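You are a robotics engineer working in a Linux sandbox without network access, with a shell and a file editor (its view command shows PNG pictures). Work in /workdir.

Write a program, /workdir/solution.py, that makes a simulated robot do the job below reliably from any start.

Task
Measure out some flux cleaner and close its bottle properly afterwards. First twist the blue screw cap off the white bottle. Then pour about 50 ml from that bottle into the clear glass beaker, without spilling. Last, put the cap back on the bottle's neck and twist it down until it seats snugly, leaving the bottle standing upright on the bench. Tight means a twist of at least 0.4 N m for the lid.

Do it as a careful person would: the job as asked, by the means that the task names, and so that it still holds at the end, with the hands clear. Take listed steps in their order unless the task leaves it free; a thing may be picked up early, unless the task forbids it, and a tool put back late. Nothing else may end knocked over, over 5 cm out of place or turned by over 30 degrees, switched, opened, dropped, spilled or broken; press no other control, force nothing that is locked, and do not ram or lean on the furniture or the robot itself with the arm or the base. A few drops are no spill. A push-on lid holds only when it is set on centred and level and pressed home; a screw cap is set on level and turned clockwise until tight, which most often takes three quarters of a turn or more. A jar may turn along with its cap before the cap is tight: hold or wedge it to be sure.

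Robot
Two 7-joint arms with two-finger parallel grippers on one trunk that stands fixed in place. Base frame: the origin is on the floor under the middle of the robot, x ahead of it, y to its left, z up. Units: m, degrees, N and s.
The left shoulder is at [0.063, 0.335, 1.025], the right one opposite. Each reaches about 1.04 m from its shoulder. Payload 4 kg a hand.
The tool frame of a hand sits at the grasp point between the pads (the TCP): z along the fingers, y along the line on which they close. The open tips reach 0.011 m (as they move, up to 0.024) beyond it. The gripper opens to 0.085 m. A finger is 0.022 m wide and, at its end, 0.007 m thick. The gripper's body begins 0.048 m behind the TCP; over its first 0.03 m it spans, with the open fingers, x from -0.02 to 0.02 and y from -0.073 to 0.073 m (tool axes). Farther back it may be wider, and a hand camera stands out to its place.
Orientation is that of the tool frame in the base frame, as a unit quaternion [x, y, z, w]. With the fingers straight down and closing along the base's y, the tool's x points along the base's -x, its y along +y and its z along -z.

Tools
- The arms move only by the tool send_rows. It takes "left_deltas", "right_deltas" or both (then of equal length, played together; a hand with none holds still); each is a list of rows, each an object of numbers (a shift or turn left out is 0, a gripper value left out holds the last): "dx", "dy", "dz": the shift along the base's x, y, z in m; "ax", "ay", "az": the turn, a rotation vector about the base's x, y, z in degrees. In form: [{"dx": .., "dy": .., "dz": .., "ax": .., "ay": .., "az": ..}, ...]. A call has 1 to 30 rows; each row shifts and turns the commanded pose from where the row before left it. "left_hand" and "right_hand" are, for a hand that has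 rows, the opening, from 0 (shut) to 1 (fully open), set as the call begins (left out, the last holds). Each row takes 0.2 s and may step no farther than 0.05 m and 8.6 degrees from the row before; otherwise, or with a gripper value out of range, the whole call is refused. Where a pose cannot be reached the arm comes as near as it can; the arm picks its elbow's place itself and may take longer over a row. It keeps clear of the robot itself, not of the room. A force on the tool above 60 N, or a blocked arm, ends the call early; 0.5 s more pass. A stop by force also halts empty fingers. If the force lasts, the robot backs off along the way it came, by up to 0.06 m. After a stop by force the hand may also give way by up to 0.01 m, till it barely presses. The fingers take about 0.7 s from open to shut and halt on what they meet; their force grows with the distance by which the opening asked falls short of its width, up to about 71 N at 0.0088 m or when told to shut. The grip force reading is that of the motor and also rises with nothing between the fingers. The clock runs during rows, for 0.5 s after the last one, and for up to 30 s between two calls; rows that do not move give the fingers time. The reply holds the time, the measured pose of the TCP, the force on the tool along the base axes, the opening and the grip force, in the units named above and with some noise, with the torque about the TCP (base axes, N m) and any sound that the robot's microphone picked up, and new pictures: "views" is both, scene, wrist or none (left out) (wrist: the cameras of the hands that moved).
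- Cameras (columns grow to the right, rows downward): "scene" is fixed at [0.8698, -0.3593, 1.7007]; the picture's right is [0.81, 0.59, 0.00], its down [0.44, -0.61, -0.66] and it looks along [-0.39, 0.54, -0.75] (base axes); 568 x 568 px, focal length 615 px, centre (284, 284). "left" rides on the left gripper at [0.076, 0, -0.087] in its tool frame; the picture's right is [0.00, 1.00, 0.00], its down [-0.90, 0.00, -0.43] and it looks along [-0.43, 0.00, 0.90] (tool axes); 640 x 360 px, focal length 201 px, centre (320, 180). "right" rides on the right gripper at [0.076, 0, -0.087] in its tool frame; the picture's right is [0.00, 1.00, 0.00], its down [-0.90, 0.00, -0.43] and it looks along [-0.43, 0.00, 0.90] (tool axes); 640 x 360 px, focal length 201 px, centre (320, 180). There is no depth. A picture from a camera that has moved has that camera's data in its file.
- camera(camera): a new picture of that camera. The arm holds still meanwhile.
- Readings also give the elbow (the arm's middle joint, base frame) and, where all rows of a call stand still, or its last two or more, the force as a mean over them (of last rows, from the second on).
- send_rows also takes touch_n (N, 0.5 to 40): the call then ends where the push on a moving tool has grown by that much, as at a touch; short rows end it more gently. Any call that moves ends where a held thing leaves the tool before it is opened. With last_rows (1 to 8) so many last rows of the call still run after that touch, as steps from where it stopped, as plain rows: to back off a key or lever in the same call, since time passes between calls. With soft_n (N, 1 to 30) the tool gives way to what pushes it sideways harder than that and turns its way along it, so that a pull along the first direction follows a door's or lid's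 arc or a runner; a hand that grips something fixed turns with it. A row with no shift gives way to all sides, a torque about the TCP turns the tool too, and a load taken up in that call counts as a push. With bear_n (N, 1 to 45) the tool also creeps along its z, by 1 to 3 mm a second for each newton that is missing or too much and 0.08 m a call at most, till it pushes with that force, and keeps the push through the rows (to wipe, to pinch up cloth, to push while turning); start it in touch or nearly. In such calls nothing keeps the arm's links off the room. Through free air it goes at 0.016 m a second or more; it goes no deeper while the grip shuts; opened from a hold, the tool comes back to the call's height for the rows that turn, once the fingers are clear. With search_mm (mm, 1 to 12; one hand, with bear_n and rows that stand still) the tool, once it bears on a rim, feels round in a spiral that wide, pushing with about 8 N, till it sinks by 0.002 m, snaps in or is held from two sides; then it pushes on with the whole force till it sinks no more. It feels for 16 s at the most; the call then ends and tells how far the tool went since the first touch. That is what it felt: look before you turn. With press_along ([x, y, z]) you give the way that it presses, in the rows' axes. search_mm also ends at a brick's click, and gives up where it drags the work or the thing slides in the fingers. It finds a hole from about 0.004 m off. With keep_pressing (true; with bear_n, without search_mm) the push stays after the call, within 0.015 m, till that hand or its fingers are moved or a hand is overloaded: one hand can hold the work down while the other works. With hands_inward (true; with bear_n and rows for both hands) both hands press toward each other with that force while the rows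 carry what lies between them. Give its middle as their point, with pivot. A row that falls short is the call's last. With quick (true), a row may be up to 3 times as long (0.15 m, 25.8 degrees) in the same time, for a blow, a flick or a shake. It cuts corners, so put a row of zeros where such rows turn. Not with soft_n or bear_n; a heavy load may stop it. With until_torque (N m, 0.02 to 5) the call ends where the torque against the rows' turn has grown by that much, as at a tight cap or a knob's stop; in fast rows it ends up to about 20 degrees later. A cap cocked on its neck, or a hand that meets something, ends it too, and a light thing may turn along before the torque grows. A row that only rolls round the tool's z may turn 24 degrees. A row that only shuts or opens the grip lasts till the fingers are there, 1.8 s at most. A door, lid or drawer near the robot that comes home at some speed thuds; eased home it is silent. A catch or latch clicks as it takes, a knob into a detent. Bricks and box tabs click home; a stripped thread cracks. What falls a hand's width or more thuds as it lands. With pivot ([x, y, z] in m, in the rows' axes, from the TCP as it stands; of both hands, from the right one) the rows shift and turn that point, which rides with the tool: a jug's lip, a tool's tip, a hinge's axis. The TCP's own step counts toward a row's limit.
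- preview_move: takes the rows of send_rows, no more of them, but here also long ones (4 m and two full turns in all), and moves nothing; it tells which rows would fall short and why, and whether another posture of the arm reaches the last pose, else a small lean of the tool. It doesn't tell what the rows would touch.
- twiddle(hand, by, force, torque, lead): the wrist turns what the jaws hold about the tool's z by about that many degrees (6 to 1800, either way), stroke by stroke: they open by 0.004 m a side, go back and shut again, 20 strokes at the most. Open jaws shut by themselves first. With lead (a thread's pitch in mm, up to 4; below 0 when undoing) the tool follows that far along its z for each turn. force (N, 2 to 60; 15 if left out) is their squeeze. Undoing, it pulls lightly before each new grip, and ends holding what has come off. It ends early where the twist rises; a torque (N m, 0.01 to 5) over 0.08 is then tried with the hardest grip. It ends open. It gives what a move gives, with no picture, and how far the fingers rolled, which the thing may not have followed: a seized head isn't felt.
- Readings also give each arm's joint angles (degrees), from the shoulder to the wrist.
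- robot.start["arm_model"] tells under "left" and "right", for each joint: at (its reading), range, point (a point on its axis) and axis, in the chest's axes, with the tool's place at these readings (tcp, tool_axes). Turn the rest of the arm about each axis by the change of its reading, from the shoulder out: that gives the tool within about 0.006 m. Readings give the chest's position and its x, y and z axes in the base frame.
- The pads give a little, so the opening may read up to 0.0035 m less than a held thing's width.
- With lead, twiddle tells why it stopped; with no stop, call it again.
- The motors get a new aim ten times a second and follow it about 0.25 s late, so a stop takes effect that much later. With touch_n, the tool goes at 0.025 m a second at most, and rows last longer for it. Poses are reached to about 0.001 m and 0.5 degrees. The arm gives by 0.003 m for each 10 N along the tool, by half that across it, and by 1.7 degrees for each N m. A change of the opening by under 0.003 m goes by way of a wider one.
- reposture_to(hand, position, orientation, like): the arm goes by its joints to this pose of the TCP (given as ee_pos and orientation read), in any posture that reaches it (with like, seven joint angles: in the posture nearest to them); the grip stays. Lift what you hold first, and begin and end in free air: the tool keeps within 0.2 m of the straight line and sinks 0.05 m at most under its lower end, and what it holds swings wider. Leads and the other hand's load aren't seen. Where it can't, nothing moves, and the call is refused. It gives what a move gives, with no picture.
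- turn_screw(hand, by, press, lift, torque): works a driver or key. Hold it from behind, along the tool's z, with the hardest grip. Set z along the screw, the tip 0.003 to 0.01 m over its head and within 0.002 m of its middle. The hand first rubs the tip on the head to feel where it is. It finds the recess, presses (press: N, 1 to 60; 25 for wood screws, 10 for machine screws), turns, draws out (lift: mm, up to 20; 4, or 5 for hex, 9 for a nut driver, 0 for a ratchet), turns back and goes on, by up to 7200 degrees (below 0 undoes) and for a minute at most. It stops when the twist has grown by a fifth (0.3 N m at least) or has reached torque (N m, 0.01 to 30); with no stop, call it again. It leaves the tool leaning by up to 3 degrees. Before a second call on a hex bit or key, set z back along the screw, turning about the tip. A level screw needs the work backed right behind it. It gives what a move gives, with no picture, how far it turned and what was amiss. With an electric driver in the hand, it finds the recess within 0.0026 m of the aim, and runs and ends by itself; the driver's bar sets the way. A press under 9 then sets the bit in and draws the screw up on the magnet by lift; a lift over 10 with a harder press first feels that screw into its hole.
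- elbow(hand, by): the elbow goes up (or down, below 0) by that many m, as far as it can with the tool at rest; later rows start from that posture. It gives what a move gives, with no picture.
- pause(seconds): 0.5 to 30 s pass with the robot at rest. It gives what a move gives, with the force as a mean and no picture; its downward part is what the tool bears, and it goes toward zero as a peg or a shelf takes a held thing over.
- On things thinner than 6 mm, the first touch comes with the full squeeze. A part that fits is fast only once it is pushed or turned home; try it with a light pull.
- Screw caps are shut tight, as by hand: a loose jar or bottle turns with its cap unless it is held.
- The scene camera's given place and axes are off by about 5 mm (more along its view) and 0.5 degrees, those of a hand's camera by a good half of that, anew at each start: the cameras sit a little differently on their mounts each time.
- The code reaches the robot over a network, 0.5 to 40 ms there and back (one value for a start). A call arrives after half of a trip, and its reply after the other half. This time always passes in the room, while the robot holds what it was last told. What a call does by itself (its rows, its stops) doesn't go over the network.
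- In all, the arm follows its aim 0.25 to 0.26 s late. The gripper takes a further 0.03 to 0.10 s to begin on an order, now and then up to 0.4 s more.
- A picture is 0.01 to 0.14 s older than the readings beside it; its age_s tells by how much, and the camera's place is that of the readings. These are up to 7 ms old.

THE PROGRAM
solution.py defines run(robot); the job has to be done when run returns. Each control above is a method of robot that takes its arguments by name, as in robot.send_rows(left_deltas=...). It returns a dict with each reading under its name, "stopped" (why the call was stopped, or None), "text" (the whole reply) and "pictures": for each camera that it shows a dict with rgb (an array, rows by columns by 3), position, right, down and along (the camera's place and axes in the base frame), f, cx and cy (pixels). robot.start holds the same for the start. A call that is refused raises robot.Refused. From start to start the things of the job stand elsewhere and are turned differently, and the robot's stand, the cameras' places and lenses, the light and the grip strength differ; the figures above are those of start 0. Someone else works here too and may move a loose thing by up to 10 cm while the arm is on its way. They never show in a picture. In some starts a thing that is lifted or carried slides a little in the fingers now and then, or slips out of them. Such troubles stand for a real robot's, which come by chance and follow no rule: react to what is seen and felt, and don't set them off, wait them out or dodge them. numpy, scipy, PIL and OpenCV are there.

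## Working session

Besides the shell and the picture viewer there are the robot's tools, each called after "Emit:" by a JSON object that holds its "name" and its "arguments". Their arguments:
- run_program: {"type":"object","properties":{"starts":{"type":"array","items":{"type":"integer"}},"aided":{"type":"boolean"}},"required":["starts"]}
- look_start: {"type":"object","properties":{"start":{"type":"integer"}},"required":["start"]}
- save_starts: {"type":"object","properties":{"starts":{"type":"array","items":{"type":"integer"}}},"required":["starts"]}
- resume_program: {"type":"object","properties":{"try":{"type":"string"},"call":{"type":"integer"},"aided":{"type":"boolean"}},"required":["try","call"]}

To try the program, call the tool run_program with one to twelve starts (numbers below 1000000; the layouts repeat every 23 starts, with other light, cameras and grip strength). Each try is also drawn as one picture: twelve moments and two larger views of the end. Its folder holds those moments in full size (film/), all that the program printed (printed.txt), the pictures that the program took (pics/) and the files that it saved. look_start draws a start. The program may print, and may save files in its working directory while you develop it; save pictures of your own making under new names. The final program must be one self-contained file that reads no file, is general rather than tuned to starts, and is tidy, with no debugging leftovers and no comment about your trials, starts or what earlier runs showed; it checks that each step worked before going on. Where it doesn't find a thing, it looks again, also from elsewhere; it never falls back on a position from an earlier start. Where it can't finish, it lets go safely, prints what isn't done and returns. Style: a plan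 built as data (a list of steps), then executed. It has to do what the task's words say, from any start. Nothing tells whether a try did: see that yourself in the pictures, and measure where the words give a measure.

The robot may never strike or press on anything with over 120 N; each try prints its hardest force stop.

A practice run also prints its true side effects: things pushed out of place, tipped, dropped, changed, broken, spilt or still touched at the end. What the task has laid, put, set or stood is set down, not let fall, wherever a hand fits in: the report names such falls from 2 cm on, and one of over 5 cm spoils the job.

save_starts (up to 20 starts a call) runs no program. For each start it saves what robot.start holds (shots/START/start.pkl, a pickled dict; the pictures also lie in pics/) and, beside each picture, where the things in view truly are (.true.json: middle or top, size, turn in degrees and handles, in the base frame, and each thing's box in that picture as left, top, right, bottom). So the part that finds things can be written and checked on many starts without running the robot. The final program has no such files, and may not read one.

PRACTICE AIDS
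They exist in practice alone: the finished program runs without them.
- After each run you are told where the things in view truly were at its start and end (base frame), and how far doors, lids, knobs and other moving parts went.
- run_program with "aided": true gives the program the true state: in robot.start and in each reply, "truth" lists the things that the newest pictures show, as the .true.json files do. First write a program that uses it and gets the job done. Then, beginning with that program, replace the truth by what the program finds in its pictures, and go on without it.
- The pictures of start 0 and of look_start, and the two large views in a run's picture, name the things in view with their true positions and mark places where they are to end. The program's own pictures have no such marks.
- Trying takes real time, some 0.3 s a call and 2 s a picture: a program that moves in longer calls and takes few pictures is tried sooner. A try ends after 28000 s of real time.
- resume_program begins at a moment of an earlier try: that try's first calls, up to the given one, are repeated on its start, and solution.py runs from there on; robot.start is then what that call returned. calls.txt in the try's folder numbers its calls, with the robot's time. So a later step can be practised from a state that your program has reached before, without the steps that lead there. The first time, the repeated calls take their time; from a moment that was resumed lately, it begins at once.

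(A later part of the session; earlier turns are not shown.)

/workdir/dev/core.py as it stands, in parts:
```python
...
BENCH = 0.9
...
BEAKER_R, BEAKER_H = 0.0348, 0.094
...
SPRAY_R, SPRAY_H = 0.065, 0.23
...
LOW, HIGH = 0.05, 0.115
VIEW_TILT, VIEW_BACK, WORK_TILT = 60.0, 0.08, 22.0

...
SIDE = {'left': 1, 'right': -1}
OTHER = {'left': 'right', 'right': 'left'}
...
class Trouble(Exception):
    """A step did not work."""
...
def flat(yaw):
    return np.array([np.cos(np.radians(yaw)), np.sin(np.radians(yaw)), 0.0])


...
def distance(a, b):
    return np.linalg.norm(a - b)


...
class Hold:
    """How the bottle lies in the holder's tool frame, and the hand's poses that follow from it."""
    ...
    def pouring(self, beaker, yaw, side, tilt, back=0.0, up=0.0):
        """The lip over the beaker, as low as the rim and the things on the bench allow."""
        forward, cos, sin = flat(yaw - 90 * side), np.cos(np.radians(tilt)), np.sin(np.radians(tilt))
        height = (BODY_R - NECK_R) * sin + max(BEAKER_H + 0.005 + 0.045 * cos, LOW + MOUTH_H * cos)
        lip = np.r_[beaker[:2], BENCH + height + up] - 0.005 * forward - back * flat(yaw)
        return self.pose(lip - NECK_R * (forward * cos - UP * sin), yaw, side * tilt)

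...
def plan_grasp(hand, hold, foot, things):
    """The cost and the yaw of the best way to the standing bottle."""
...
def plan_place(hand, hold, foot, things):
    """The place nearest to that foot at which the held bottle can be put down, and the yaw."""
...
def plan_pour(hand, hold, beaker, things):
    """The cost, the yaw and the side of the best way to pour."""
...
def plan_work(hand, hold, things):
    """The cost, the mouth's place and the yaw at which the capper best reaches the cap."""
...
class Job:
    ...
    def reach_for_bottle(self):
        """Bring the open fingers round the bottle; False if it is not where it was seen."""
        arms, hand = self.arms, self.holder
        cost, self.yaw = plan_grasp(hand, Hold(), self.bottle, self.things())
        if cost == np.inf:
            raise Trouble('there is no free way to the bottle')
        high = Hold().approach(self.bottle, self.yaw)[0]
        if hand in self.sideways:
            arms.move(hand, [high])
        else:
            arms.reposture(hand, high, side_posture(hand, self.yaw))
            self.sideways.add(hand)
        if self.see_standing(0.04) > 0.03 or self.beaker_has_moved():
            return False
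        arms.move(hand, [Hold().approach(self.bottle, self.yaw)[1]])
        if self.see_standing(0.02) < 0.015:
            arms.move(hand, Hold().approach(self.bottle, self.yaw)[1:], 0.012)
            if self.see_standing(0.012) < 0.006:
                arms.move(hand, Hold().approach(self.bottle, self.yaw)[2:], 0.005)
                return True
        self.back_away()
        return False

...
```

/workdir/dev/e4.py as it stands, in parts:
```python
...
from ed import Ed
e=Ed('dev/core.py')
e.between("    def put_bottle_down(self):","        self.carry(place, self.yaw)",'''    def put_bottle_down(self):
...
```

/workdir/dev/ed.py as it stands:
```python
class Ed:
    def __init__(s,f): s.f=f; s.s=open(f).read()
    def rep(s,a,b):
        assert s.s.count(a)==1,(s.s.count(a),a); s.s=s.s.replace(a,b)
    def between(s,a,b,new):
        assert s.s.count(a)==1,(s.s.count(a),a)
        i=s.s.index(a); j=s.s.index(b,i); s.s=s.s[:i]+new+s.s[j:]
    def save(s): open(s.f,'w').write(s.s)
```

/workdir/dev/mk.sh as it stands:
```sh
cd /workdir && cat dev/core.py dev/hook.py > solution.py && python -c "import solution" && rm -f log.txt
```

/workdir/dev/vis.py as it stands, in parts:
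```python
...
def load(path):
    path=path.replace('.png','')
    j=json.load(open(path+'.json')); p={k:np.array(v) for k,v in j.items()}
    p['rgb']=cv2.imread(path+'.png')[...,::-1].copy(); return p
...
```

Emit:
{"name": "run_program", "arguments": {"starts": [16,1,2,3], "aided": true}}

```text
start 16: the program ran to its end; ended at 20 s after 12 calls; force stops 0; side effects: none; picture: runs/020_start16/film.png
truly, at the start (base frame, m): flux cleaner bottle middle [0.985, 0.02, 0.984], turned 170.0 degrees; lab beaker middle [0.842, 0.113, 0.947], turned -80.0 degrees
truly, at the end (base frame, m): flux cleaner bottle middle [0.985, 0.02, 0.984], turned 170.0 degrees; lab beaker middle [0.842, 0.113, 0.947], turned -80.0 degrees; lot card middle [0.76, 0.37, 0.9], turned -93.0 degrees
Not done: pick up the bottle (there is no free way to the bottle).
Not done: twist the cap off (an earlier step failed).
Not done: pour 50 ml into the beaker (an earlier step failed).
Not done: screw the cap back on (an earlier step failed).
Not done: stand the bottle on the bench (an earlier step failed).

start 1: the program ran to its end; ended at 376 s after 160 calls; force stops 0; side effects: none; picture: runs/020_start1/film.png
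truly, at the start (base frame, m): flux cleaner bottle middle [0.724, -0.019, 0.984], turned 13.0 degrees; lab beaker middle [0.928, -0.022, 0.947], turned -125.0 degrees; lot card middle [0.56, 0.27, 0.9], turned -93.0 degrees; lid middle [0.724, -0.019, 1.063], turned 13.0 degrees
truly, at the end (base frame, m): flux cleaner bottle middle [0.724, -0.021, 0.984], turned 11.0 degrees; lab beaker middle [0.928, -0.022, 0.947], turned -125.0 degrees; lid middle [0.724, -0.021, 1.063], turned 107.0 degrees; steel parts dish middle [0.737, -0.27, 0.921], turned -90.0 degrees; lot card middle [0.56, 0.43, 0.9], turned -88.0 degrees; lot card middle [0.56, 0.27, 0.9], turned -93.0 degrees; flux cleaner spray bottle trigger middle [1.037, 0.141, 1.08], turned to -0.0 degrees (shut 0.0, open 20.0); parts scale tare button middle [0.524, 0.615, 0.919], slid to -0.0 (shut 0.0, open 0.002); flux cleaner spray bottle middle [1.037, 0.11, 1.012], turned -90.0 degrees; ink pad middle [0.79, 0.3, 0.908], turned -90.0 degrees
truly, parts that move: flux cleaner spray bottle trigger turns from 0 (shut) to 20 (open) degrees: -0 at the start, -0 to -0 on the way, -0 at the end; parts scale tare button slides from 0 (shut) to 2 (open) mm: -0 at the start, -0 to -0 on the way, -0 at the end
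Done: about 51 ml poured, cap tight, bottle standing.

start 2: the program ran to its end; ended at 570 s after 256 calls; force stops 0; side effects: none; picture: runs/020_start2/film.png
truly, at the start (base frame, m): flux cleaner bottle middle [0.763, 0.131, 0.984], turned -114.0 degrees; lab beaker middle [0.779, -0.07, 0.947], turned -132.0 degrees
truly, at the end (base frame, m): flux cleaner bottle middle [0.768, 0.129, 0.984], turned -122.0 degrees; lab beaker middle [0.792, -0.086, 0.947], turned -148.0 degrees; lid middle [0.768, 0.129, 1.063], turned -74.0 degrees; lot card middle [0.71, 0.27, 0.9], turned -93.0 degrees; flux cleaner spray bottle trigger middle [1.031, 0.141, 1.08], turned to -0.0 degrees (shut 0.0, open 20.0); ink pad middle [0.94, 0.3, 0.908], turned -90.0 degrees; flux cleaner spray bottle middle [1.031, 0.11, 1.012], turned -90.0 degrees; lot card middle [0.71, 0.43, 0.9], turned -88.0 degrees; rubber stamp middle [0.91, 0.43, 0.939], turned -90.0 degrees
truly, parts that move: flux cleaner spray bottle trigger turns from 0 (shut) to 20 (open) degrees: -0 at the start, -0 to -0 on the way, -0 at the end; left side bench drawer slides from 0 (shut) to 415 (open) mm: 0 at the start, 0 to 0 on the way, 0 at the end; right side bench drawer slides from 0 (shut) to 415 (open) mm: 0 at the start, 0 to 0 on the way, 0 at the end
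Done: about 51 ml poured, cap tight, bottle standing.

start 3: the program ran to its end; ended at 395 s after 167 calls; force stops 0; side effects: none; picture: runs/020_start3/film.png
truly, at the start (base frame, m): flux cleaner bottle middle [0.757, -0.09, 0.984], turned -96.0 degrees; lab beaker middle [0.954, -0.223, 0.947], turned 36.0 degrees
truly, at the end (base frame, m): flux cleaner bottle middle [0.752, -0.092, 0.984], turned -86.0 degrees; lab beaker middle [0.953, -0.222, 0.947], turned 35.0 degrees; lid middle [0.752, -0.092, 1.063], turned 6.0 degrees; steel parts dish middle [0.731, -0.27, 0.921], turned -90.0 degrees; flux cleaner spray bottle trigger middle [1.031, 0.141, 1.08], turned to -0.0 degrees (shut 0.0, open 20.0); flux cleaner spray bottle middle [1.031, 0.11, 1.012], turned -90.0 degrees
truly, parts that move: flux cleaner spray bottle trigger turns from 0 (shut) to 20 (open) degrees: -0 at the start, -0 to -0 on the way, -0 at the end; left side bench drawer slides from 0 (shut) to 415 (open) mm: 0 at the start, 0 to 0 on the way, 0 at the end; parts scale tare button slides from 0 (shut) to 2 (open) mm: -0 at the start, -0 to -0 on the way, -0 at the end; desk fan vanes turns from 0 (shut) to 180 (open) degrees: 0 at the start, 0 to 0 on the way, 0 at the end; desk fan speed dial turns from 0 (shut) to 120 (open) degrees: 0 at the start, 0 to 0 on the way, 0 at the end
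Done: about 49 ml poured, cap tight, bottle standing.
```

```bash
cd /workdir; for r in runs/020*; do echo == $r; grep -E "FAULT|TROUBLE|MOVED|heard|scan|fit_standing|see_beaker|TILT|milli|stopped in" $r/log.txt | grep -v set_cap_on | sed 's/the force on the tool changed.*/touch/' | cut -c1-140; done
```

```text
== runs/020_start1
    10 scan bottle_sign [729. -17.] err [5. 2.] strength 2.32
    10 scan beaker_sign [924. -20.] err [-4.  2.] strength 1.10
    10 scan spray_sign [1020.   97.] err [nan nan] strength 3.00
FAULT bottle 0.09 352.87865966595734
    14 fit_standing err [131.16  28.79] q 0.07
    19 scan beaker_sign [924. -20.] err [-4.  2.] strength 1.41
    19 scan bottle_sign [729.  -8.] err [ 5. 11.] strength 1.23
    22 fit_standing err [-0.31  0.66] q 0.34
    27 scan beaker_sign [924. -20.] err [-4.  2.] strength 1.24
    31 fit_standing err [-3.08 -1.51] q 0.30
    34 fit_standing err [-1.55 -0.97] q 0.38
FAULT beaker 0.09 275.55459765550376
    68 see_beaker False err [  4.71 -87.58] z 0.0 q 0.01
    73 scan beaker_sign [936. -29.] err [ 8. -7.] strength 0.45
    79 see_beaker True err [-2.33 -1.74] z -0.5 q 0.58
    82 see_beaker True err [-1.47 -1.79] z -0.6 q 0.64
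    91 dose TILT 82.8945248898628 asked 82.67 true ml 33.2
    94 millilitres 31.484117200475453 model 33.4 rim 0.69/0.74 peak 0.53
FAULT beaker2 307.0064876960591
    97 dose TILT None asked 83.99 true ml -1226.8
    105 see_beaker True err [-2.12 -1.9 ] z -0.1 q 0.70
    108 see_beaker True err [-1.82 -1.36] z -0.6 q 0.65
    117 dose TILT 84.05323060051643 asked 83.99 true ml 50.8
    120 millilitres 46.830223865574816 model 51.0 rim 0.63/0.74 peak 0.55
155 367.2 put_bottle_down/let_bottle_go send_rows  stopped in row 6 (right hand): touch
    160 fit_standing err [-0.92  0.95] q 0.30
== runs/020_start16
    10 scan bottle_sign [990.  19.] err [ 5. -1.] strength 2.39
    10 scan beaker_sign [843. 112.] err [ 1. -1.] strength 1.33
    10 scan spray_sign [1143.  190.] err [nan nan] strength 2.00
FAULT bottle 0.045 37.93116935698377
!!! TROUBLE 12 Trouble ('there is no free way to the bottle',) ['take_bottle', 'reach_for_bottle'] [28.1, -1.2, 0.1, 91.5, 16.8, 48.6, 155.8
!!! TROUBLE 12 Trouble ('an earlier step failed',) [] [28.1, -1.2, 0.1, 91.5, 16.8, 48.6, 155.8] [16.4, -14.0, 7.1, 93.2, 24.2, 62.3, 147.3]
!!! TROUBLE 12 Trouble ('an earlier step failed',) [] [28.1, -1.2, 0.1, 91.5, 16.8, 48.6, 155.8] [16.4, -14.0, 7.1, 93.2, 24.2, 62.3, 147.3]
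!!! TROUBLE 12 Trouble ('an earlier step failed',) [] [28.1, -1.2, 0.1, 91.5, 16.8, 48.6, 155.8] [16.4, -14.0, 7.1, 93.2, 24.2, 62.3, 147.3]
!!! TROUBLE 12 Trouble ('an earlier step failed',) [] [28.1, -1.2, 0.1, 91.5, 16.8, 48.6, 155.8] [16.4, -14.0, 7.1, 93.2, 24.2, 62.3, 147.3]
== runs/020_start2
    11 scan bottle_sign [765. 136.] err [2. 5.] strength 2.27
    11 scan beaker_sign [774. -74.] err [-5. -4.] strength 1.40
    11 scan spray_sign [984.  94.] err [nan nan] strength 2.53
FAULT bottle 0.09 352.87865966595734
    16 fit_standing err [82.86  9.1 ] q 0.06
    21 scan beaker_sign [774. -74.] err [-5. -4.] strength 1.25
    21 scan bottle_sign [765. 139.] err [2. 8.] strength 1.03
    24 fit_standing err [0.4  0.22] q 0.34
    29 scan beaker_sign [774. -74.] err [-5. -4.] strength 1.27
    32 fit_standing err [ 2.19 -0.2 ] q 0.31
    36 fit_standing err [ 0.59 -0.15] q 0.36
!!! TROUBLE 41 Slipped ('the bottle has slid too far in the fingers',) ['take_bottle', 'check_hold'] [4.4, 39.6, -16.2, 108.7, -4.4, -45.8, 
43 63.9 take_bottle/let_bottle_go send_rows  stopped in row 5 (left hand): touch
    49 fit_standing err [1.22 0.  ] q 0.34
    54 scan beaker_sign [774. -74.] err [-5. -4.] strength 1.43
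    58 fit_standing err [ 2.45 -0.28] q 0.32
    61 fit_standing err [0.52 0.38] q 0.34
FAULT beaker 0.09 275.55459765550376
    101 see_beaker False err [  3.71 -93.58] z 0.0 q 0.02
    106 scan beaker_sign [774. -74.] err [-5. -4.] strength 1.12
    112 see_beaker True err [-0.94 -0.16] z 0.2 q 0.55
    115 see_beaker True err [-0.6  -0.27] z -0.1 q 0.50
    127 dose TILT 82.74928985188522 asked 82.67 true ml 31.0
    130 millilitres 35.77627341292805 model 31.1 rim 0.46/0.46 peak 0.46
FAULT beaker2 307.0064876960591
131 276.5 pour/dose send_rows  lab  MOVED [ 12. -12.   0.];  
    138 dose TILT 83.72671739330208 asked 83.99 true ml 45.9
    141 millilitres 44.49323520892576 model 46.0 rim 0.33/0.46 peak 0.38
145 302.2 pour/dose send_rows  lab  MOVED [ 1. -4.  0.];  
    149 dose TILT 84.07580295163125 asked 83.99 true ml 51.2
    152 millilitres 50.13433089274049 model 51.3 rim 0.51/0.46 peak 0.33
251 561.7 put_bottle_down/let_bottle_go send_rows  stopped in row 8 (left hand): touch
    256 fit_standing err [0.8  0.54] q 0.30
== runs/020_start3
    10 scan bottle_sign [765. -89.] err [8. 1.] strength 2.49
    10 scan beaker_sign [ 960. -218.] err [6. 5.] strength 1.09
    10 scan spray_sign [1005.  106.] err [nan nan] strength 3.00
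FAULT bottle 0.09 352.87865966595734
    14 fit_standing err [57.36 29.84] q 0.01
    19 scan beaker_sign [ 960. -218.] err [6. 5.] strength 1.34
    19 scan bottle_sign [765. -89.] err [8. 1.] strength 1.01
    22 fit_standing err [ 1.05 -0.61] q 0.37
    27 scan beaker_sign [ 960. -218.] err [6. 5.] strength 1.35
    30 fit_standing err [ 1.8  -0.12] q 0.42
    33 fit_standing err [-1.25 -0.07] q 0.37
FAULT beaker 0.09 275.55459765550376
    66 see_beaker False err [ 14.71 -84.58] z 0.0 q 0.05
    71 scan beaker_sign [ 960. -218.] err [6. 5.] strength 1.01
    77 see_beaker True err [ 1.03 -0.24] z 0.7 q 0.57
    80 see_beaker True err [-0.36  0.57] z 0.6 q 0.48
    89 dose TILT 82.87170885629529 asked 82.67 true ml 32.9
    92 millilitres 38.9249182394366 model 33.0 rim 0.49/0.47 peak 0.59
FAULT beaker2 307.0064876960591
    95 dose TILT None asked 83.99 true ml -1226.8
    105 see_beaker True err [ 2.29 -0.14] z -0.3 q 0.59
    108 see_beaker True err [-0.31  0.22] z 0.6 q 0.47
    116 dose TILT 83.9202117780356 asked 83.99 true ml 48.8
    119 millilitres 49.11622173863678 model 48.9 rim 0.47/0.47 peak 0.60
162 386.1 put_bottle_down/let_bottle_go send_rows  stopped in row 6 (right hand): touch
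    167 fit_standing err [ 0.59 -0.52] q 0.33
```

```bash
cd /workdir && cat > dev/e5.py <<'E'
import sys,re; sys.path.insert(0,'dev')
from ed import Ed
e=Ed('dev/core.py')
e.rep("- 0.005 * forward - back * flat(yaw)","- 0.007 * forward - (0.008 + back) * flat(yaw)")
e.rep("VIEW_TILT, VIEW_BACK, WORK_TILT = 60.0, 0.08, 22.0","VIEW_TILT, VIEW_BACK, WORK_TILT = 60.0, 0.072, 22.0")
e.rep('''        if cost == np.inf:
            raise Trouble('there is no free way to the bottle')
''','''        if cost == np.inf:
            return False
''')
e.rep('"""Bring the open fingers round the bottle; False if it is not where it was seen."""','"""Bring the open fingers round the bottle; False if things are not as they were seen."""')
e.save()
E
python dev/e5.py; cat > dev/t33.py <<'E'
import sys,glob,json; sys.path.insert(0,'dev')
from core import *
import pickle
L={}
for f in glob.glob('runs/0[012]*_start*/p0*.pkl'):
    k=int(f.split('start')[1].split('/')[0])
    if int(f.split('/')[-1][1:4])>13 or len(L.get(k,{}))==3: continue
    for t in pickle.load(open(f,'rb')).get('truth') or []:
        if t['name'] in('flux cleaner bottle','lab beaker','flux cleaner spray bottle'): L.setdefault(k,{}).setdefault(t['name'],np.r_[t['centre'][:2],BENCH])
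pickle.dump(L,open('dev/layouts.pkl','wb'))
rng=np.random.default_rng(0)
slid=Hold(np.array([0.060,0,-0.040]),-23)
for k in sorted(L):
    b0,k0,s0=(L[k].get(n) for n in('flux cleaner bottle','lab beaker','flux cleaner spray bottle')); out=[]
    for dx in (0,0.012):
        b,kk=b0+[dx,0,0],k0+[dx,0,0]; tall=[] if s0 is None else [(s0+[-0.035,-0.012,0],SPRAY_R,SPRAY_H)]; th=tall+[(kk,BEAKER_R+0.008,BEAKER_H+0.002)]
        c={h:plan_grasp(h,Hold(),b,th)[0]+plan_pour(h,Hold(),kk,tall)[0]+plan_work(h,Hold(),th)[0] for h in SIDE}
        h=min(c,key=c.get)
        try: sh=distance(plan_place(h,slid,b0,th)[0],b0)
        except Trouble: sh=np.inf
        out.append(f"{h[0]} {c[h]:.1f}/{c[OTHER[h]]:.1f} grasp {plan_grasp(h,Hold(),b,th)[0]:.1f} slid: pour {plan_pour(h,slid,kk,tall)[0]:.1f} work {plan_work(h,slid,th)[0]:.1f} shift {sh:.3f}")
    print(k,' | '.join(out),flush=True)
E
timeout 560 python dev/t33.py
```

```text
0 l 1.0/4.3 grasp 0.5 slid: pour 0.0 work 0.5 shift 0.000 | l 1.0/4.4 grasp 0.5 slid: pour 0.0 work 0.5 shift 0.000
1 r 0.5/1.0 grasp 0.0 slid: pour 0.0 work 0.5 shift 0.000 | r 0.5/1.0 grasp 0.0 slid: pour 0.0 work 0.5 shift 0.000
2 r 0.5/0.5 grasp 0.0 slid: pour 0.0 work 0.5 shift 0.000 | r 0.5/0.6 grasp 0.0 slid: pour 0.0 work 0.5 shift 0.000
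3 r 0.5/inf grasp 0.0 slid: pour 0.0 work 0.5 shift 0.000 | r 0.5/inf grasp 0.0 slid: pour 0.0 work 0.5 shift 0.000
4 r 0.5/1.4 grasp 0.0 slid: pour 0.0 work 0.5 shift 0.000 | r 0.5/1.3 grasp 0.0 slid: pour 0.0 work 0.5 shift 0.000
5 l 0.7/0.7 grasp 0.2 slid: pour 0.0 work 0.5 shift 0.000 | l 0.6/0.6 grasp 0.1 slid: pour 0.0 work 0.5 shift 0.000
6 l 1.0/1.5 grasp 0.0 slid: pour 0.5 work 0.5 shift 0.000 | l 1.2/1.5 grasp 0.2 slid: pour 0.5 work 0.5 shift 0.000
7 r 1.0/1.1 grasp 0.0 slid: pour 2.0 work 0.5 shift 0.000 | l 1.1/1.3 grasp 0.1 slid: pour 0.5 work 0.5 shift 0.000
8 l 1.7/inf grasp 1.2 slid: pour 0.0 work 0.5 shift 0.015 | l 3.9/inf grasp 3.4 slid: pour 0.0 work 0.5 shift 0.015
9 r 0.5/1.0 grasp 0.0 slid: pour 0.1 work 0.5 shift 0.000 | r 0.5/1.0 grasp 0.0 slid: pour 0.2 work 0.5 shift 0.000
10 r 3.7/9.9 grasp 0.9 slid: pour 2.3 work 0.5 shift 0.000 | r 5.6/12.0 grasp 0.9 slid: pour 4.3 work 0.5 shift 0.000
11 r 0.5/0.6 grasp 0.0 slid: pour 0.0 work 0.5 shift 0.000 | r 0.5/0.6 grasp 0.0 slid: pour 0.0 work 0.5 shift 0.000
12 r 0.5/0.8 grasp 0.0 slid: pour 0.0 work 0.5 shift 0.000 | r 0.5/0.7 grasp 0.0 slid: pour 0.0 work 0.5 shift 0.000
13 r 0.5/1.0 grasp 0.0 slid: pour 0.0 work 0.5 shift 0.000 | r 0.5/1.4 grasp 0.0 slid: pour 0.0 work 0.5 shift 0.000
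14 l 0.5/0.5 grasp 0.0 slid: pour 0.0 work 0.5 shift 0.000 | l 0.5/0.5 grasp 0.0 slid: pour 0.0 work 0.5 shift 0.000
15 r 0.5/1.0 grasp 0.0 slid: pour 0.0 work 0.5 shift 0.000 | r 0.5/0.9 grasp 0.0 slid: pour 0.0 work 0.5 shift 0.000
16 r 2.3/inf grasp 1.8 slid: pour 0.0 work 0.5 shift 0.030 | r 2.8/inf grasp 2.3 slid: pour 0.0 work 0.5 shift 0.030
17 l 0.6/2.7 grasp 0.0 slid: pour 0.0 work 0.5 shift 0.000 | l 0.6/3.0 grasp 0.0 slid: pour 0.0 work 0.5 shift 0.000
18 l 0.5/0.9 grasp 0.0 slid: pour 0.0 work 0.5 shift 0.000 | l 0.5/0.9 grasp 0.0 slid: pour 0.0 work 0.5 shift 0.000
19 l 0.5/0.5 grasp 0.0 slid: pour 0.0 work 0.5 shift 0.000 | l 0.5/0.7 grasp 0.0 slid: pour 0.0 work 0.5 shift 0.000
20 l 0.5/inf grasp 0.0 slid: pour 0.0 work 0.5 shift 0.000 | l 0.5/inf grasp 0.0 slid: pour 0.0 work 0.5 shift 0.000
21 l 0.5/0.5 grasp 0.0 slid: pour 0.0 work 0.5 shift 0.000 | l 0.5/0.5 grasp 0.0 slid: pour 0.0 work 0.5 shift 0.000
22 l 1.1/1.3 grasp 0.2 slid: pour 0.2 work 0.5 shift 0.000 | l 0.9/1.3 grasp 0.2 slid: pour 0.2 work 0.5 shift 0.000
```

```bash
cd /workdir && sh dev/mk.sh && wc -l dev/core.py solution.py && cat dev/core.py | sed -n 1,420p
```

```text
  1123 dev/core.py
  1207 solution.py
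  2330 total
"""Uncap the flux cleaner, pour 50 ml into the beaker, and screw the cap back on.

One hand, the holder, grips the bottle from the side throughout. The other, the
capper, twists the cap off, keeps it during the pour and screws it on again.
Things are found by fitting their outlines to the pictures. The liquid is poured
in doses, and its level in the beaker is read after each.
"""
import copy
from typing import NamedTuple

import cv2
import numpy as np
from scipy.ndimage import maximum_filter
from scipy.spatial.transform import Rotation

# The job.
TARGET_ML, DOSE_ML, SHORT_ML, OVER_ML = 50.0, 30.0, 3.5, 7.0
TIGHT_NM = 0.7

# The things; heights count from a thing's foot.
BENCH = 0.9
BODY_R, BODY_H, NECK_R, RING_H, MOUTH_H = 0.034, 0.115, 0.0141, 0.15, 0.168
CAP_R, CAP_LOW, CAP_MID, CAP_TOP = 0.0168, 0.155, 0.163, 0.1706
BEAKER_R, BEAKER_H = 0.0348, 0.094
LIQUID_R, LIQUID_FLOOR = 0.0333, 0.0015
SPRAY_R, SPRAY_H = 0.065, 0.23

# The liquid: a bottle of this weight begins to pour at this tilt.
FULL_N, FULL_TILT, ML_PER_DEGREE, N_PER_ML = 2.44, 80.7, 15.2, 0.00775

# How the bottle is held and carried.
GRIP_H, GRIP_PITCH = 0.088, 12.0
LOW, HIGH = 0.05, 0.115
VIEW_TILT, VIEW_BACK, WORK_TILT = 60.0, 0.072, 22.0

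# The cap: the fingers' opening round it, and its height over its seat when just off the thread.
CAP_OPENING, CAP_LOOSE = 0.62, 0.003

# The robot. HAND covers a hand with balls (x, y, z, radius) in its tool frame.
UP = np.array([0.0, 0.0, 1.0])
SIDE = {'left': 1, 'right': -1}
OTHER = {'left': 'right', 'right': 'left'}
SHOULDER = {hand: np.array([0.06, 0.335 * side, 1.025]) for hand, side in SIDE.items()}
UPPER_ARM, FOREARM, WRIST = 0.4208, 0.3143, 0.3095
HAND = np.array(
    [(0, side * y, z, r) for side in (-1, 1) for y, z, r in (
        (0.048, 0, 0.014), (0.056, -0.03, 0.017), (0.055, -0.06, 0.02), (0.04, -0.085, 0.026))]
    + [(0, 0, -0.085, 0.036), (0, 0, -0.125, 0.042), (-0.028, 0, -0.115, 0.03),
       (0.085, 0, -0.105, 0.025), (0.055, 0.025, -0.165, 0.025), (0.055, -0.025, -0.165, 0.025)]
    + [(0, 0, z, 0.048) for z in (-0.17, -0.215, -0.26, -0.31)])


class Trouble(Exception):
    """A step did not work."""


class FellShort(Trouble):
    """An arm did not get to its pose."""


class Slipped(Trouble):
    """The bottle is no longer held well enough to go on."""


# ---------------------------------------------------------------- geometry

class Pose(NamedTuple):
    p: np.ndarray
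    R: Rotation

    def point(self, local):
        return self.p + self.R.apply(local)

    def shifted(self, by):
        return Pose(self.p + by, self.R)

    def inverse(self):
        return Pose(-self.R.inv().apply(self.p), self.R.inv())


def unit(v):
    return v / np.linalg.norm(v, axis=-1, keepdims=True)


def flat(yaw):
    return np.array([np.cos(np.radians(yaw)), np.sin(np.radians(yaw)), 0.0])


def heading(v):
    return np.degrees(np.arctan2(v[1], v[0]))


def turn(axis, degrees):
    return Rotation.from_rotvec(np.asarray(axis) * np.radians(degrees))


def facing(y, z):
    """The tool's orientation with the fingers along z, closing as nearly along y as can be."""
    y = unit(y - z * (y @ z))
    return Rotation.from_matrix(np.c_[np.cross(y, z), y, z])


def distance(a, b):
    return np.linalg.norm(a - b)


# ---------------------------------------------------------------- seeing

class View:
    """A picture, its camera, and the layers in which outlines are sought."""

    def __init__(self, picture):
        self.place = np.array(picture['position'])
        self.axes = np.array([picture['right'], picture['down'], picture['along']])
        self.f = picture['f']
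        self.centre = np.array([picture['cx'], picture['cy']]) - 0.5
        rgb = np.asarray(picture['rgb'], np.float32)
        light = rgb.mean(2)
        white = np.maximum(np.median(rgb[light >= np.median(light)], axis=0), 1)
        red, green, blue = np.moveaxis(rgb / white, 2, 0)
        grey = light / white.mean()
        self.layers = {'grey': grey, 'blue': blue - red, 'ring': 0.6 * (blue - red - grey),
                       'tint': np.log((blue + 0.05) / ((red + green) / 2 + 0.05))}
        self.blurred = {}

    def placed(self, place, axes):
        view = copy.copy(self)
        view.place, view.axes = place, axes
        return view

    def moved(self, pose):
        """This view in the frame in which its own frame has the given pose."""
        return self.placed(pose.point(self.place), pose.R.apply(self.axes))

    def pixels(self, points):
        local = (points - self.place) @ self.axes.T
        return self.centre + self.f * local[..., :2] / np.maximum(local[..., 2:], 1e-3)

    def shows(self, points):
        return (abs(self.pixels(points) - self.centre) < self.centre).all(-1)

    def read(self, layer, pixels, blur):
        if (layer, blur) not in self.blurred:
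            self.blurred[layer, blur] = cv2.GaussianBlur(self.layers[layer], (0, 0), blur)
        return cv2.remap(self.blurred[layer, blur], pixels.astype(np.float32), None,
                         cv2.INTER_LINEAR, borderMode=cv2.BORDER_REPLICATE)

    def fill(self, layer, lines, low, high):
        """How far, from 0 to 1, the layer lies between low and high along the lines."""
        value = self.read(layer, self.pixels(lines), 0.8)
        return np.clip((value - low) / (high - low), 0, 1) * self.shows(lines)

    def across(self, layer, lines, width, at):
        """The layer beside the lines; +1 is inside an outline that runs anticlockwise."""
        pixels = self.pixels(lines)
        middle, step = (pixels[:, 1:] + pixels[:, :-1]) / 2, np.diff(pixels, axis=1)
        normal = step[..., ::-1] * [1, -1] / (np.linalg.norm(step, axis=-1, keepdims=True) + 1e-9)
        return [self.read(layer, middle + k * width * normal, 0.6 * width) for k in at]

    def edge(self, layer, lines, width):
        inner, outer = self.across(layer, lines, width, (1, -1))
        return (inner - outer) / np.sqrt(abs(inner - outer) + 0.08)

    def groove(self, lines, width):
        """How clearly a dark line runs along the lines, from -1 to 1."""
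        inner, middle, outer = self.across('grey', lines, width, (1, 0, -1))
        depth = (inner + outer) / 2 - abs(inner - outer) / 4 - middle
        return np.tanh(depth / (0.035 * (inner + outer) + 0.01))


class Lathe:
    """Outlines, as a view sees them, of a round thing in many trial poses at once."""

    def __init__(self, view, feet, axes=UP):
        self.foot, self.axis = feet[:, None], np.broadcast_to(axes, feet.shape)[:, None]
        towards = view.place - self.foot
        self.height = (towards * self.axis).sum(-1, keepdims=True)
        level = towards - self.height * self.axis
        self.range = np.linalg.norm(level, axis=-1, keepdims=True) + 1e-9
        self.front = level / self.range
        self.right = np.cross(self.axis, self.front)

    def arc(self, h, r, start, end, pieces):
        """Part of a circle; angle 0 is on the side that looks lowest."""
        angle = np.radians(np.linspace(start, end, pieces + 1))[:, None]
        low = np.sign(self.height - h) * self.front
        return self.foot + h * self.axis + r * (np.cos(angle) * low + np.sin(angle) * self.right)

    def flanks(self, h0, r0, h1, r1, pieces):
        """The right and the left outline of a cone."""
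        h, r = np.linspace(h0, h1, pieces + 1)[:, None], np.linspace(r0, r1, pieces + 1)[:, None]
        cos = np.clip((r + (r1 - r0) / (h1 - h0) * (self.height - h)) / self.range, -1, 1)
        middle = self.foot + h * self.axis + r * cos * self.front
        aside = r * np.sqrt(1 - cos * cos) * self.right
        return middle + aside, (middle - aside)[:, ::-1]


def search(mark, guess, spread, widths, draws=1500):
    """The values within guess +- spread with the best mark, going from blurred to sharp."""
    rng = np.random.default_rng(0)
    guess, spread = np.asarray(guess, float), np.asarray(spread, float)
    pool = np.vstack([guess, guess + spread * rng.uniform(-1, 1, (draws, len(spread)))])
    for width in widths:
        marks = mark(pool, width)
        for _ in range(8):
            best = np.argsort(-marks)[:30]
            pool, marks = pool[best], marks[best]
            a, b, c = pool[rng.integers(30, size=(3, 200))]
            stir = 0.008 * width * spread * rng.normal(size=a.shape) * rng.random((200, 1))
            young = np.clip(a + 0.8 * (b - c) + stir, guess - spread, guess + spread)
            pool, marks = np.vstack([pool, young]), np.r_[marks, mark(young, width)]
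    return pool[marks.argmax()], marks.max()


def mean_of(marks):
    return np.hstack(marks).mean(1)


def fit_mount(views):
    """How far a hand's camera sits from its given place, told by the open finger pads."""
    y = 0.0425
    pad = [np.linspace([-0.011, y, -0.024], [-0.011, y, 0.0072], 15),
           np.linspace([-0.008, y, 0.0102], [0.007, y, 0.0102], 9),
           np.linspace([0.0088, y + 0.001, 0.0091], [0.0088, y + 0.005, 0.0091], 6)]
    lines = [line[::-1] for line in pad] + [line * [1, -1, 1] for line in pad]

    def mark(shifts, width):
        return -mean_of([view.edge('grey', line - shifts[:, None], width)
                         for view in views for line in lines])
    return search(mark, [0, 0, 0], [0.012] * 3, (3, 1.5, 1), 600)


def body_marks(view, lathe, width, near):
    """The blue ring under the neck, the shoulder, and the body's outline from near or far."""
    if near:
        body = lathe.arc(0.116, 0.0338, 55, 100, 6), lathe.arc(0.116, 0.0338, -100, -55, 6)
    else:
        body = lathe.flanks(0.098, BODY_R, BODY_H, BODY_R, 6)
    sides = lathe.flanks(0.122, 0.0309, 0.143, 0.017, 8) + body
    return ([view.edge('ring', lathe.arc(RING_H, 0.0167, -80, 80, 20), width)]
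            + [view.edge('grey', side, width) for side in sides])


def neck_marks(view, lathe, width):
    return [-view.edge('ring', lathe.arc(0.1518, NECK_R, -80, 80, 20), width),
            -view.edge('grey', lathe.arc(0.1674, 0.0126, 0, 360, 24), width)]


def cap_marks(view, lathe, width):
    """The cap seen from the side."""
    lines = (lathe.arc(CAP_TOP, 0.0165, 100, 260, 16), lathe.arc(CAP_LOW, 0.0165, -70, 70, 14),
             *lathe.flanks(0.1565, CAP_R, 0.169, CAP_R, 8))
    return [view.edge('blue', line, width) for line in lines]


def fit_standing(view, foot, spread, capped):
    """The foot of the bottle that stands on the bench, and the mark of that fit."""
    def mark(feet, width):
        lathe = Lathe(view, feet)
        top = cap_marks if capped else neck_marks
        return mean_of(body_marks(view, lathe, width, False) + top(view, lathe, width))
    return search(mark, foot, [spread, spread, 0.001], (4, 2, 1), 3000)


def leaning(lean, roll):
    """The bottle's axis in the holder's tool frame."""
    lean, roll = np.radians(lean), np.radians(roll)
    return unit(np.stack([np.cos(lean), roll, np.sin(lean)], -1))


def fit_held(view, capped, play=0.0):
    """The held bottle's mouth, lean, roll and the cap's height over its seat; and the mark."""
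    def mark(trial, width):
        axes = leaning(trial[:, 3], trial[:, 4])
        feet = trial[:, :3] - RING_H * axes
        top = cap_marks if capped else neck_marks
        return mean_of(body_marks(view, Lathe(view, feet, axes), width, True)
                       + top(view, Lathe(view, feet + trial[:, 5:] * axes, axes), width))
    rough, _ = search(mark, [0.046, 0, -0.014, -GRIP_PITCH, 0, 0.45 * play],
                      [0.024, 0.003, 0.028, 18, 1.5, 0.55 * play], (6, 3, 1.5), 4000)
    best, quality = search(mark, rough, [0.0008, 0.0005, 0.0015, 10, 1, 0.1 * play], (1.5, 1), 2500)
    return best[:3] + (MOUTH_H - RING_H) * leaning(*best[3:5]), *best[3:], quality


def fit_cap_lift(view, seat):
    """How high the cap that the capper holds is over that seat, and the mark of that fit."""
    def mark(lifts, width):
        return mean_of(cap_marks(view, Lathe(view, seat + (CAP_MID - lifts) * UP, -UP), width))
    (lift,), quality = search(mark, [0.008], [0.008], (3, 1.5), 200)
    return lift, quality


def bottle_sign(view, feet):
    """How much each place looks like a blue cap on a white body."""
    lathe = Lathe(view, feet)
    cap = view.fill('blue', lathe.arc(0.165, 0.009, 0, 360, 6), 0, 0.25).mean(1)
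    around = view.fill('blue', lathe.arc(0.165, 0.032, 60, 300, 8), 0, 0.25).mean(1)
    body = np.hstack([lathe.arc(h, r, -50, 50, 3)
                      for h, r in ((0.13, 0.026), (BODY_H, BODY_R), (0.1, BODY_R), (0.03, BODY_R))])
    white = view.fill('grey', body, 0.6, 0.9) * (1 - view.fill('blue', body, 0, 0.25))
    return cap * white.mean(1) ** 2 * (1 - 0.6 * around)


def rim_mark(view, feet, width):
    return np.maximum(view.groove(Lathe(view, feet).arc(BEAKER_H, BEAKER_R, 0, 360, 28), width), -0.3).mean(1)


def beaker_sign(view, feet, width=2.0):
    """How much each place looks like the beaker's dark rim over the dark ring in its floor."""
    ring = Lathe(view, feet).arc(0, 0.0245, 0, 360, 16)
    floor = np.maximum(view.groove(ring, 1.3 * width), -0.3).mean(1)
    rim = rim_mark(view, feet, width)
    return 0.4 * rim + 0.2 * floor + 0.4 * np.minimum(rim, floor + 0.15)


def spray_sign(view, feet):
    """How much each place looks like the tall blue spray bottle."""
    return view.fill('blue', feet[:, None] + np.linspace(0.095, 0.16, 8)[:, None] * UP, 0, 0.25).mean(1)


def bare_sign(view, feet):
    """How plain and empty the bench looks round each place."""
    lathe = Lathe(view, feet)
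    rings = np.hstack([lathe.arc(0, r, 0, 360, 18) for r in (0.012, 0.03, 0.048, 0.066)])
    grey = view.read('grey', view.pixels(rings), 0.8)
    return np.exp(-np.ptp(grey, axis=1) / (0.25 * grey.mean(1) + 0.01)) * view.shows(rings).all(1)


def scan(views, sign, shun=()):
    """The place on the bench where the views together show the sign best, and their sum there."""
    x, y = np.arange(0.45, 1.3, 0.003), np.arange(-0.5, 0.55, 0.003)
    grid = np.stack(np.broadcast_arrays(x[:, None], y, BENCH), -1)
    charts = [np.concatenate([sign(view, rows.reshape(-1, 3)) for rows in np.array_split(grid, 12)])
              .reshape(grid.shape[:2]).clip(0) for view in views]
    total = sum(maximum_filter(chart, 9) for chart in charts)
    for place in shun:
        total[np.linalg.norm(grid - place, axis=-1) < 0.04] = 0
    best = np.unravel_index((total + 0.2 * sum(charts) * (total > 0)).argmax(), total.shape)
    return grid[best], total[best]


class Gauge:
    """Reads the beaker's level against a close view of it while it was empty."""
    HEIGHTS = np.arange(0.0035, 0.045, 0.0001)

    def __init__(self, view, foot):
        self.foot = foot
        steady, self.clear = self.steady(view)
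        self.offset = foot - steady
        self.empty = self.profile(view, foot)

    def steady(self, view):
        """The foot, shifted across the line of sight till the rim fits this view."""
        across = np.array([unit(np.cross(self.foot - view.place, UP)), UP])
        shift, quality = search(lambda trial, width: rim_mark(view, self.foot + trial @ across, width),
                                [0, 0], [0.003, 0.003], (2, 1.5), 200)
        return self.foot + shift @ across, quality

    def profile(self, view, foot):
        lines = Lathe(view, foot + self.HEIGHTS[:, None] * UP).arc(0, LIQUID_R, 0, 360, 90)
        inner, outer = view.across('tint', lines, 2, (1, -1))
        return np.tanh((inner - outer) / 0.05).mean(1)

    def in_place(self, view):
        return self.steady(view)[1] > 0.6 * self.clear

    def millilitres(self, view):
        """What the beaker holds, or None if no tinted surface shows."""
        rise = self.profile(view, self.steady(view)[0] + self.offset) - self.empty
        if rise.max() < 0.2:
            return None
        level = np.average(self.HEIGHTS, weights=np.maximum(rise - 0.75 * rise.max(), 0))
        return np.pi * LIQUID_R ** 2 * (level - LIQUID_FLOOR) * 1e6


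# ---------------------------------------------------------------- planning

class Hold:
    """How the bottle lies in the holder's tool frame, and the hand's poses that follow from it."""

    def __init__(self, mouth=None, lean=-GRIP_PITCH):
        self.lean, self.axis = lean, leaning(lean, 0.0)
        self.mouth = self.axis * (MOUTH_H - GRIP_H) - 0.002 * UP if mouth is None else mouth

    def is_firm(self):
        """Whether the pads lie well on the straight part of the body."""
        below_mouth = self.mouth @ self.axis
        outwards = (self.mouth - below_mouth * self.axis)[2]
        return (MOUTH_H - below_mouth < BODY_H - 0.007 and outwards < 0.009
                and abs(self.lean + GRIP_PITCH) < 13)

    def pose(self, mouth, yaw, tilt=0.0):
        fingers = turn(flat(yaw - 90), self.lean).apply(flat(yaw))
        R = turn(flat(yaw), tilt) * facing(flat(yaw - 90), fingers)
        return Pose(mouth - R.apply(self.mouth), R)

    def upright(self, foot, yaw, up=0.0):
        return self.pose(np.r_[foot[:2], BENCH + MOUTH_H + up], yaw)

    def approach(self, foot, yaw):
        """The way to a standing bottle: high behind it, level behind it, and round it."""
        at = self.upright(foot, yaw)
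        return [at.shifted(-0.11 * flat(yaw) + 0.145 * UP), at.shifted(-0.08 * flat(yaw) + 0.017 * UP), at]

    def pouring(self, beaker, yaw, side, tilt, back=0.0, up=0.0):
        """The lip over the beaker, as low as the rim and the things on the bench allow."""
        forward, cos, sin = flat(yaw - 90 * side), np.cos(np.radians(tilt)), np.sin(np.radians(tilt))
        height = (BODY_R - NECK_R) * sin + max(BEAKER_H + 0.005 + 0.045 * cos, LOW + MOUTH_H * cos)
        lip = np.r_[beaker[:2], BENCH + height + up] - 0.007 * forward - (0.008 + back) * flat(yaw)
        return self.pose(lip - NECK_R * (forward * cos - UP * sin), yaw, side * tilt)

    def balls(self, pose):
        middles = self.mouth - np.outer([0.012, 0.055, 0.085, 0.115, 0.145], self.axis)
        return np.vstack([hand_balls(pose), np.c_[pose.point(middles), [0.018, 0.036, 0.036, 0.036, 0.04]]])

    def capping(self, pose, above):
        """The capper's pose on the bottle's axis, closing the same way as the holder."""
        axis = pose.R.apply(self.axis)
        return Pose(pose.point(self.mouth) + above * axis, facing(pose.R.apply([0, -1, 0]), -axis))
```

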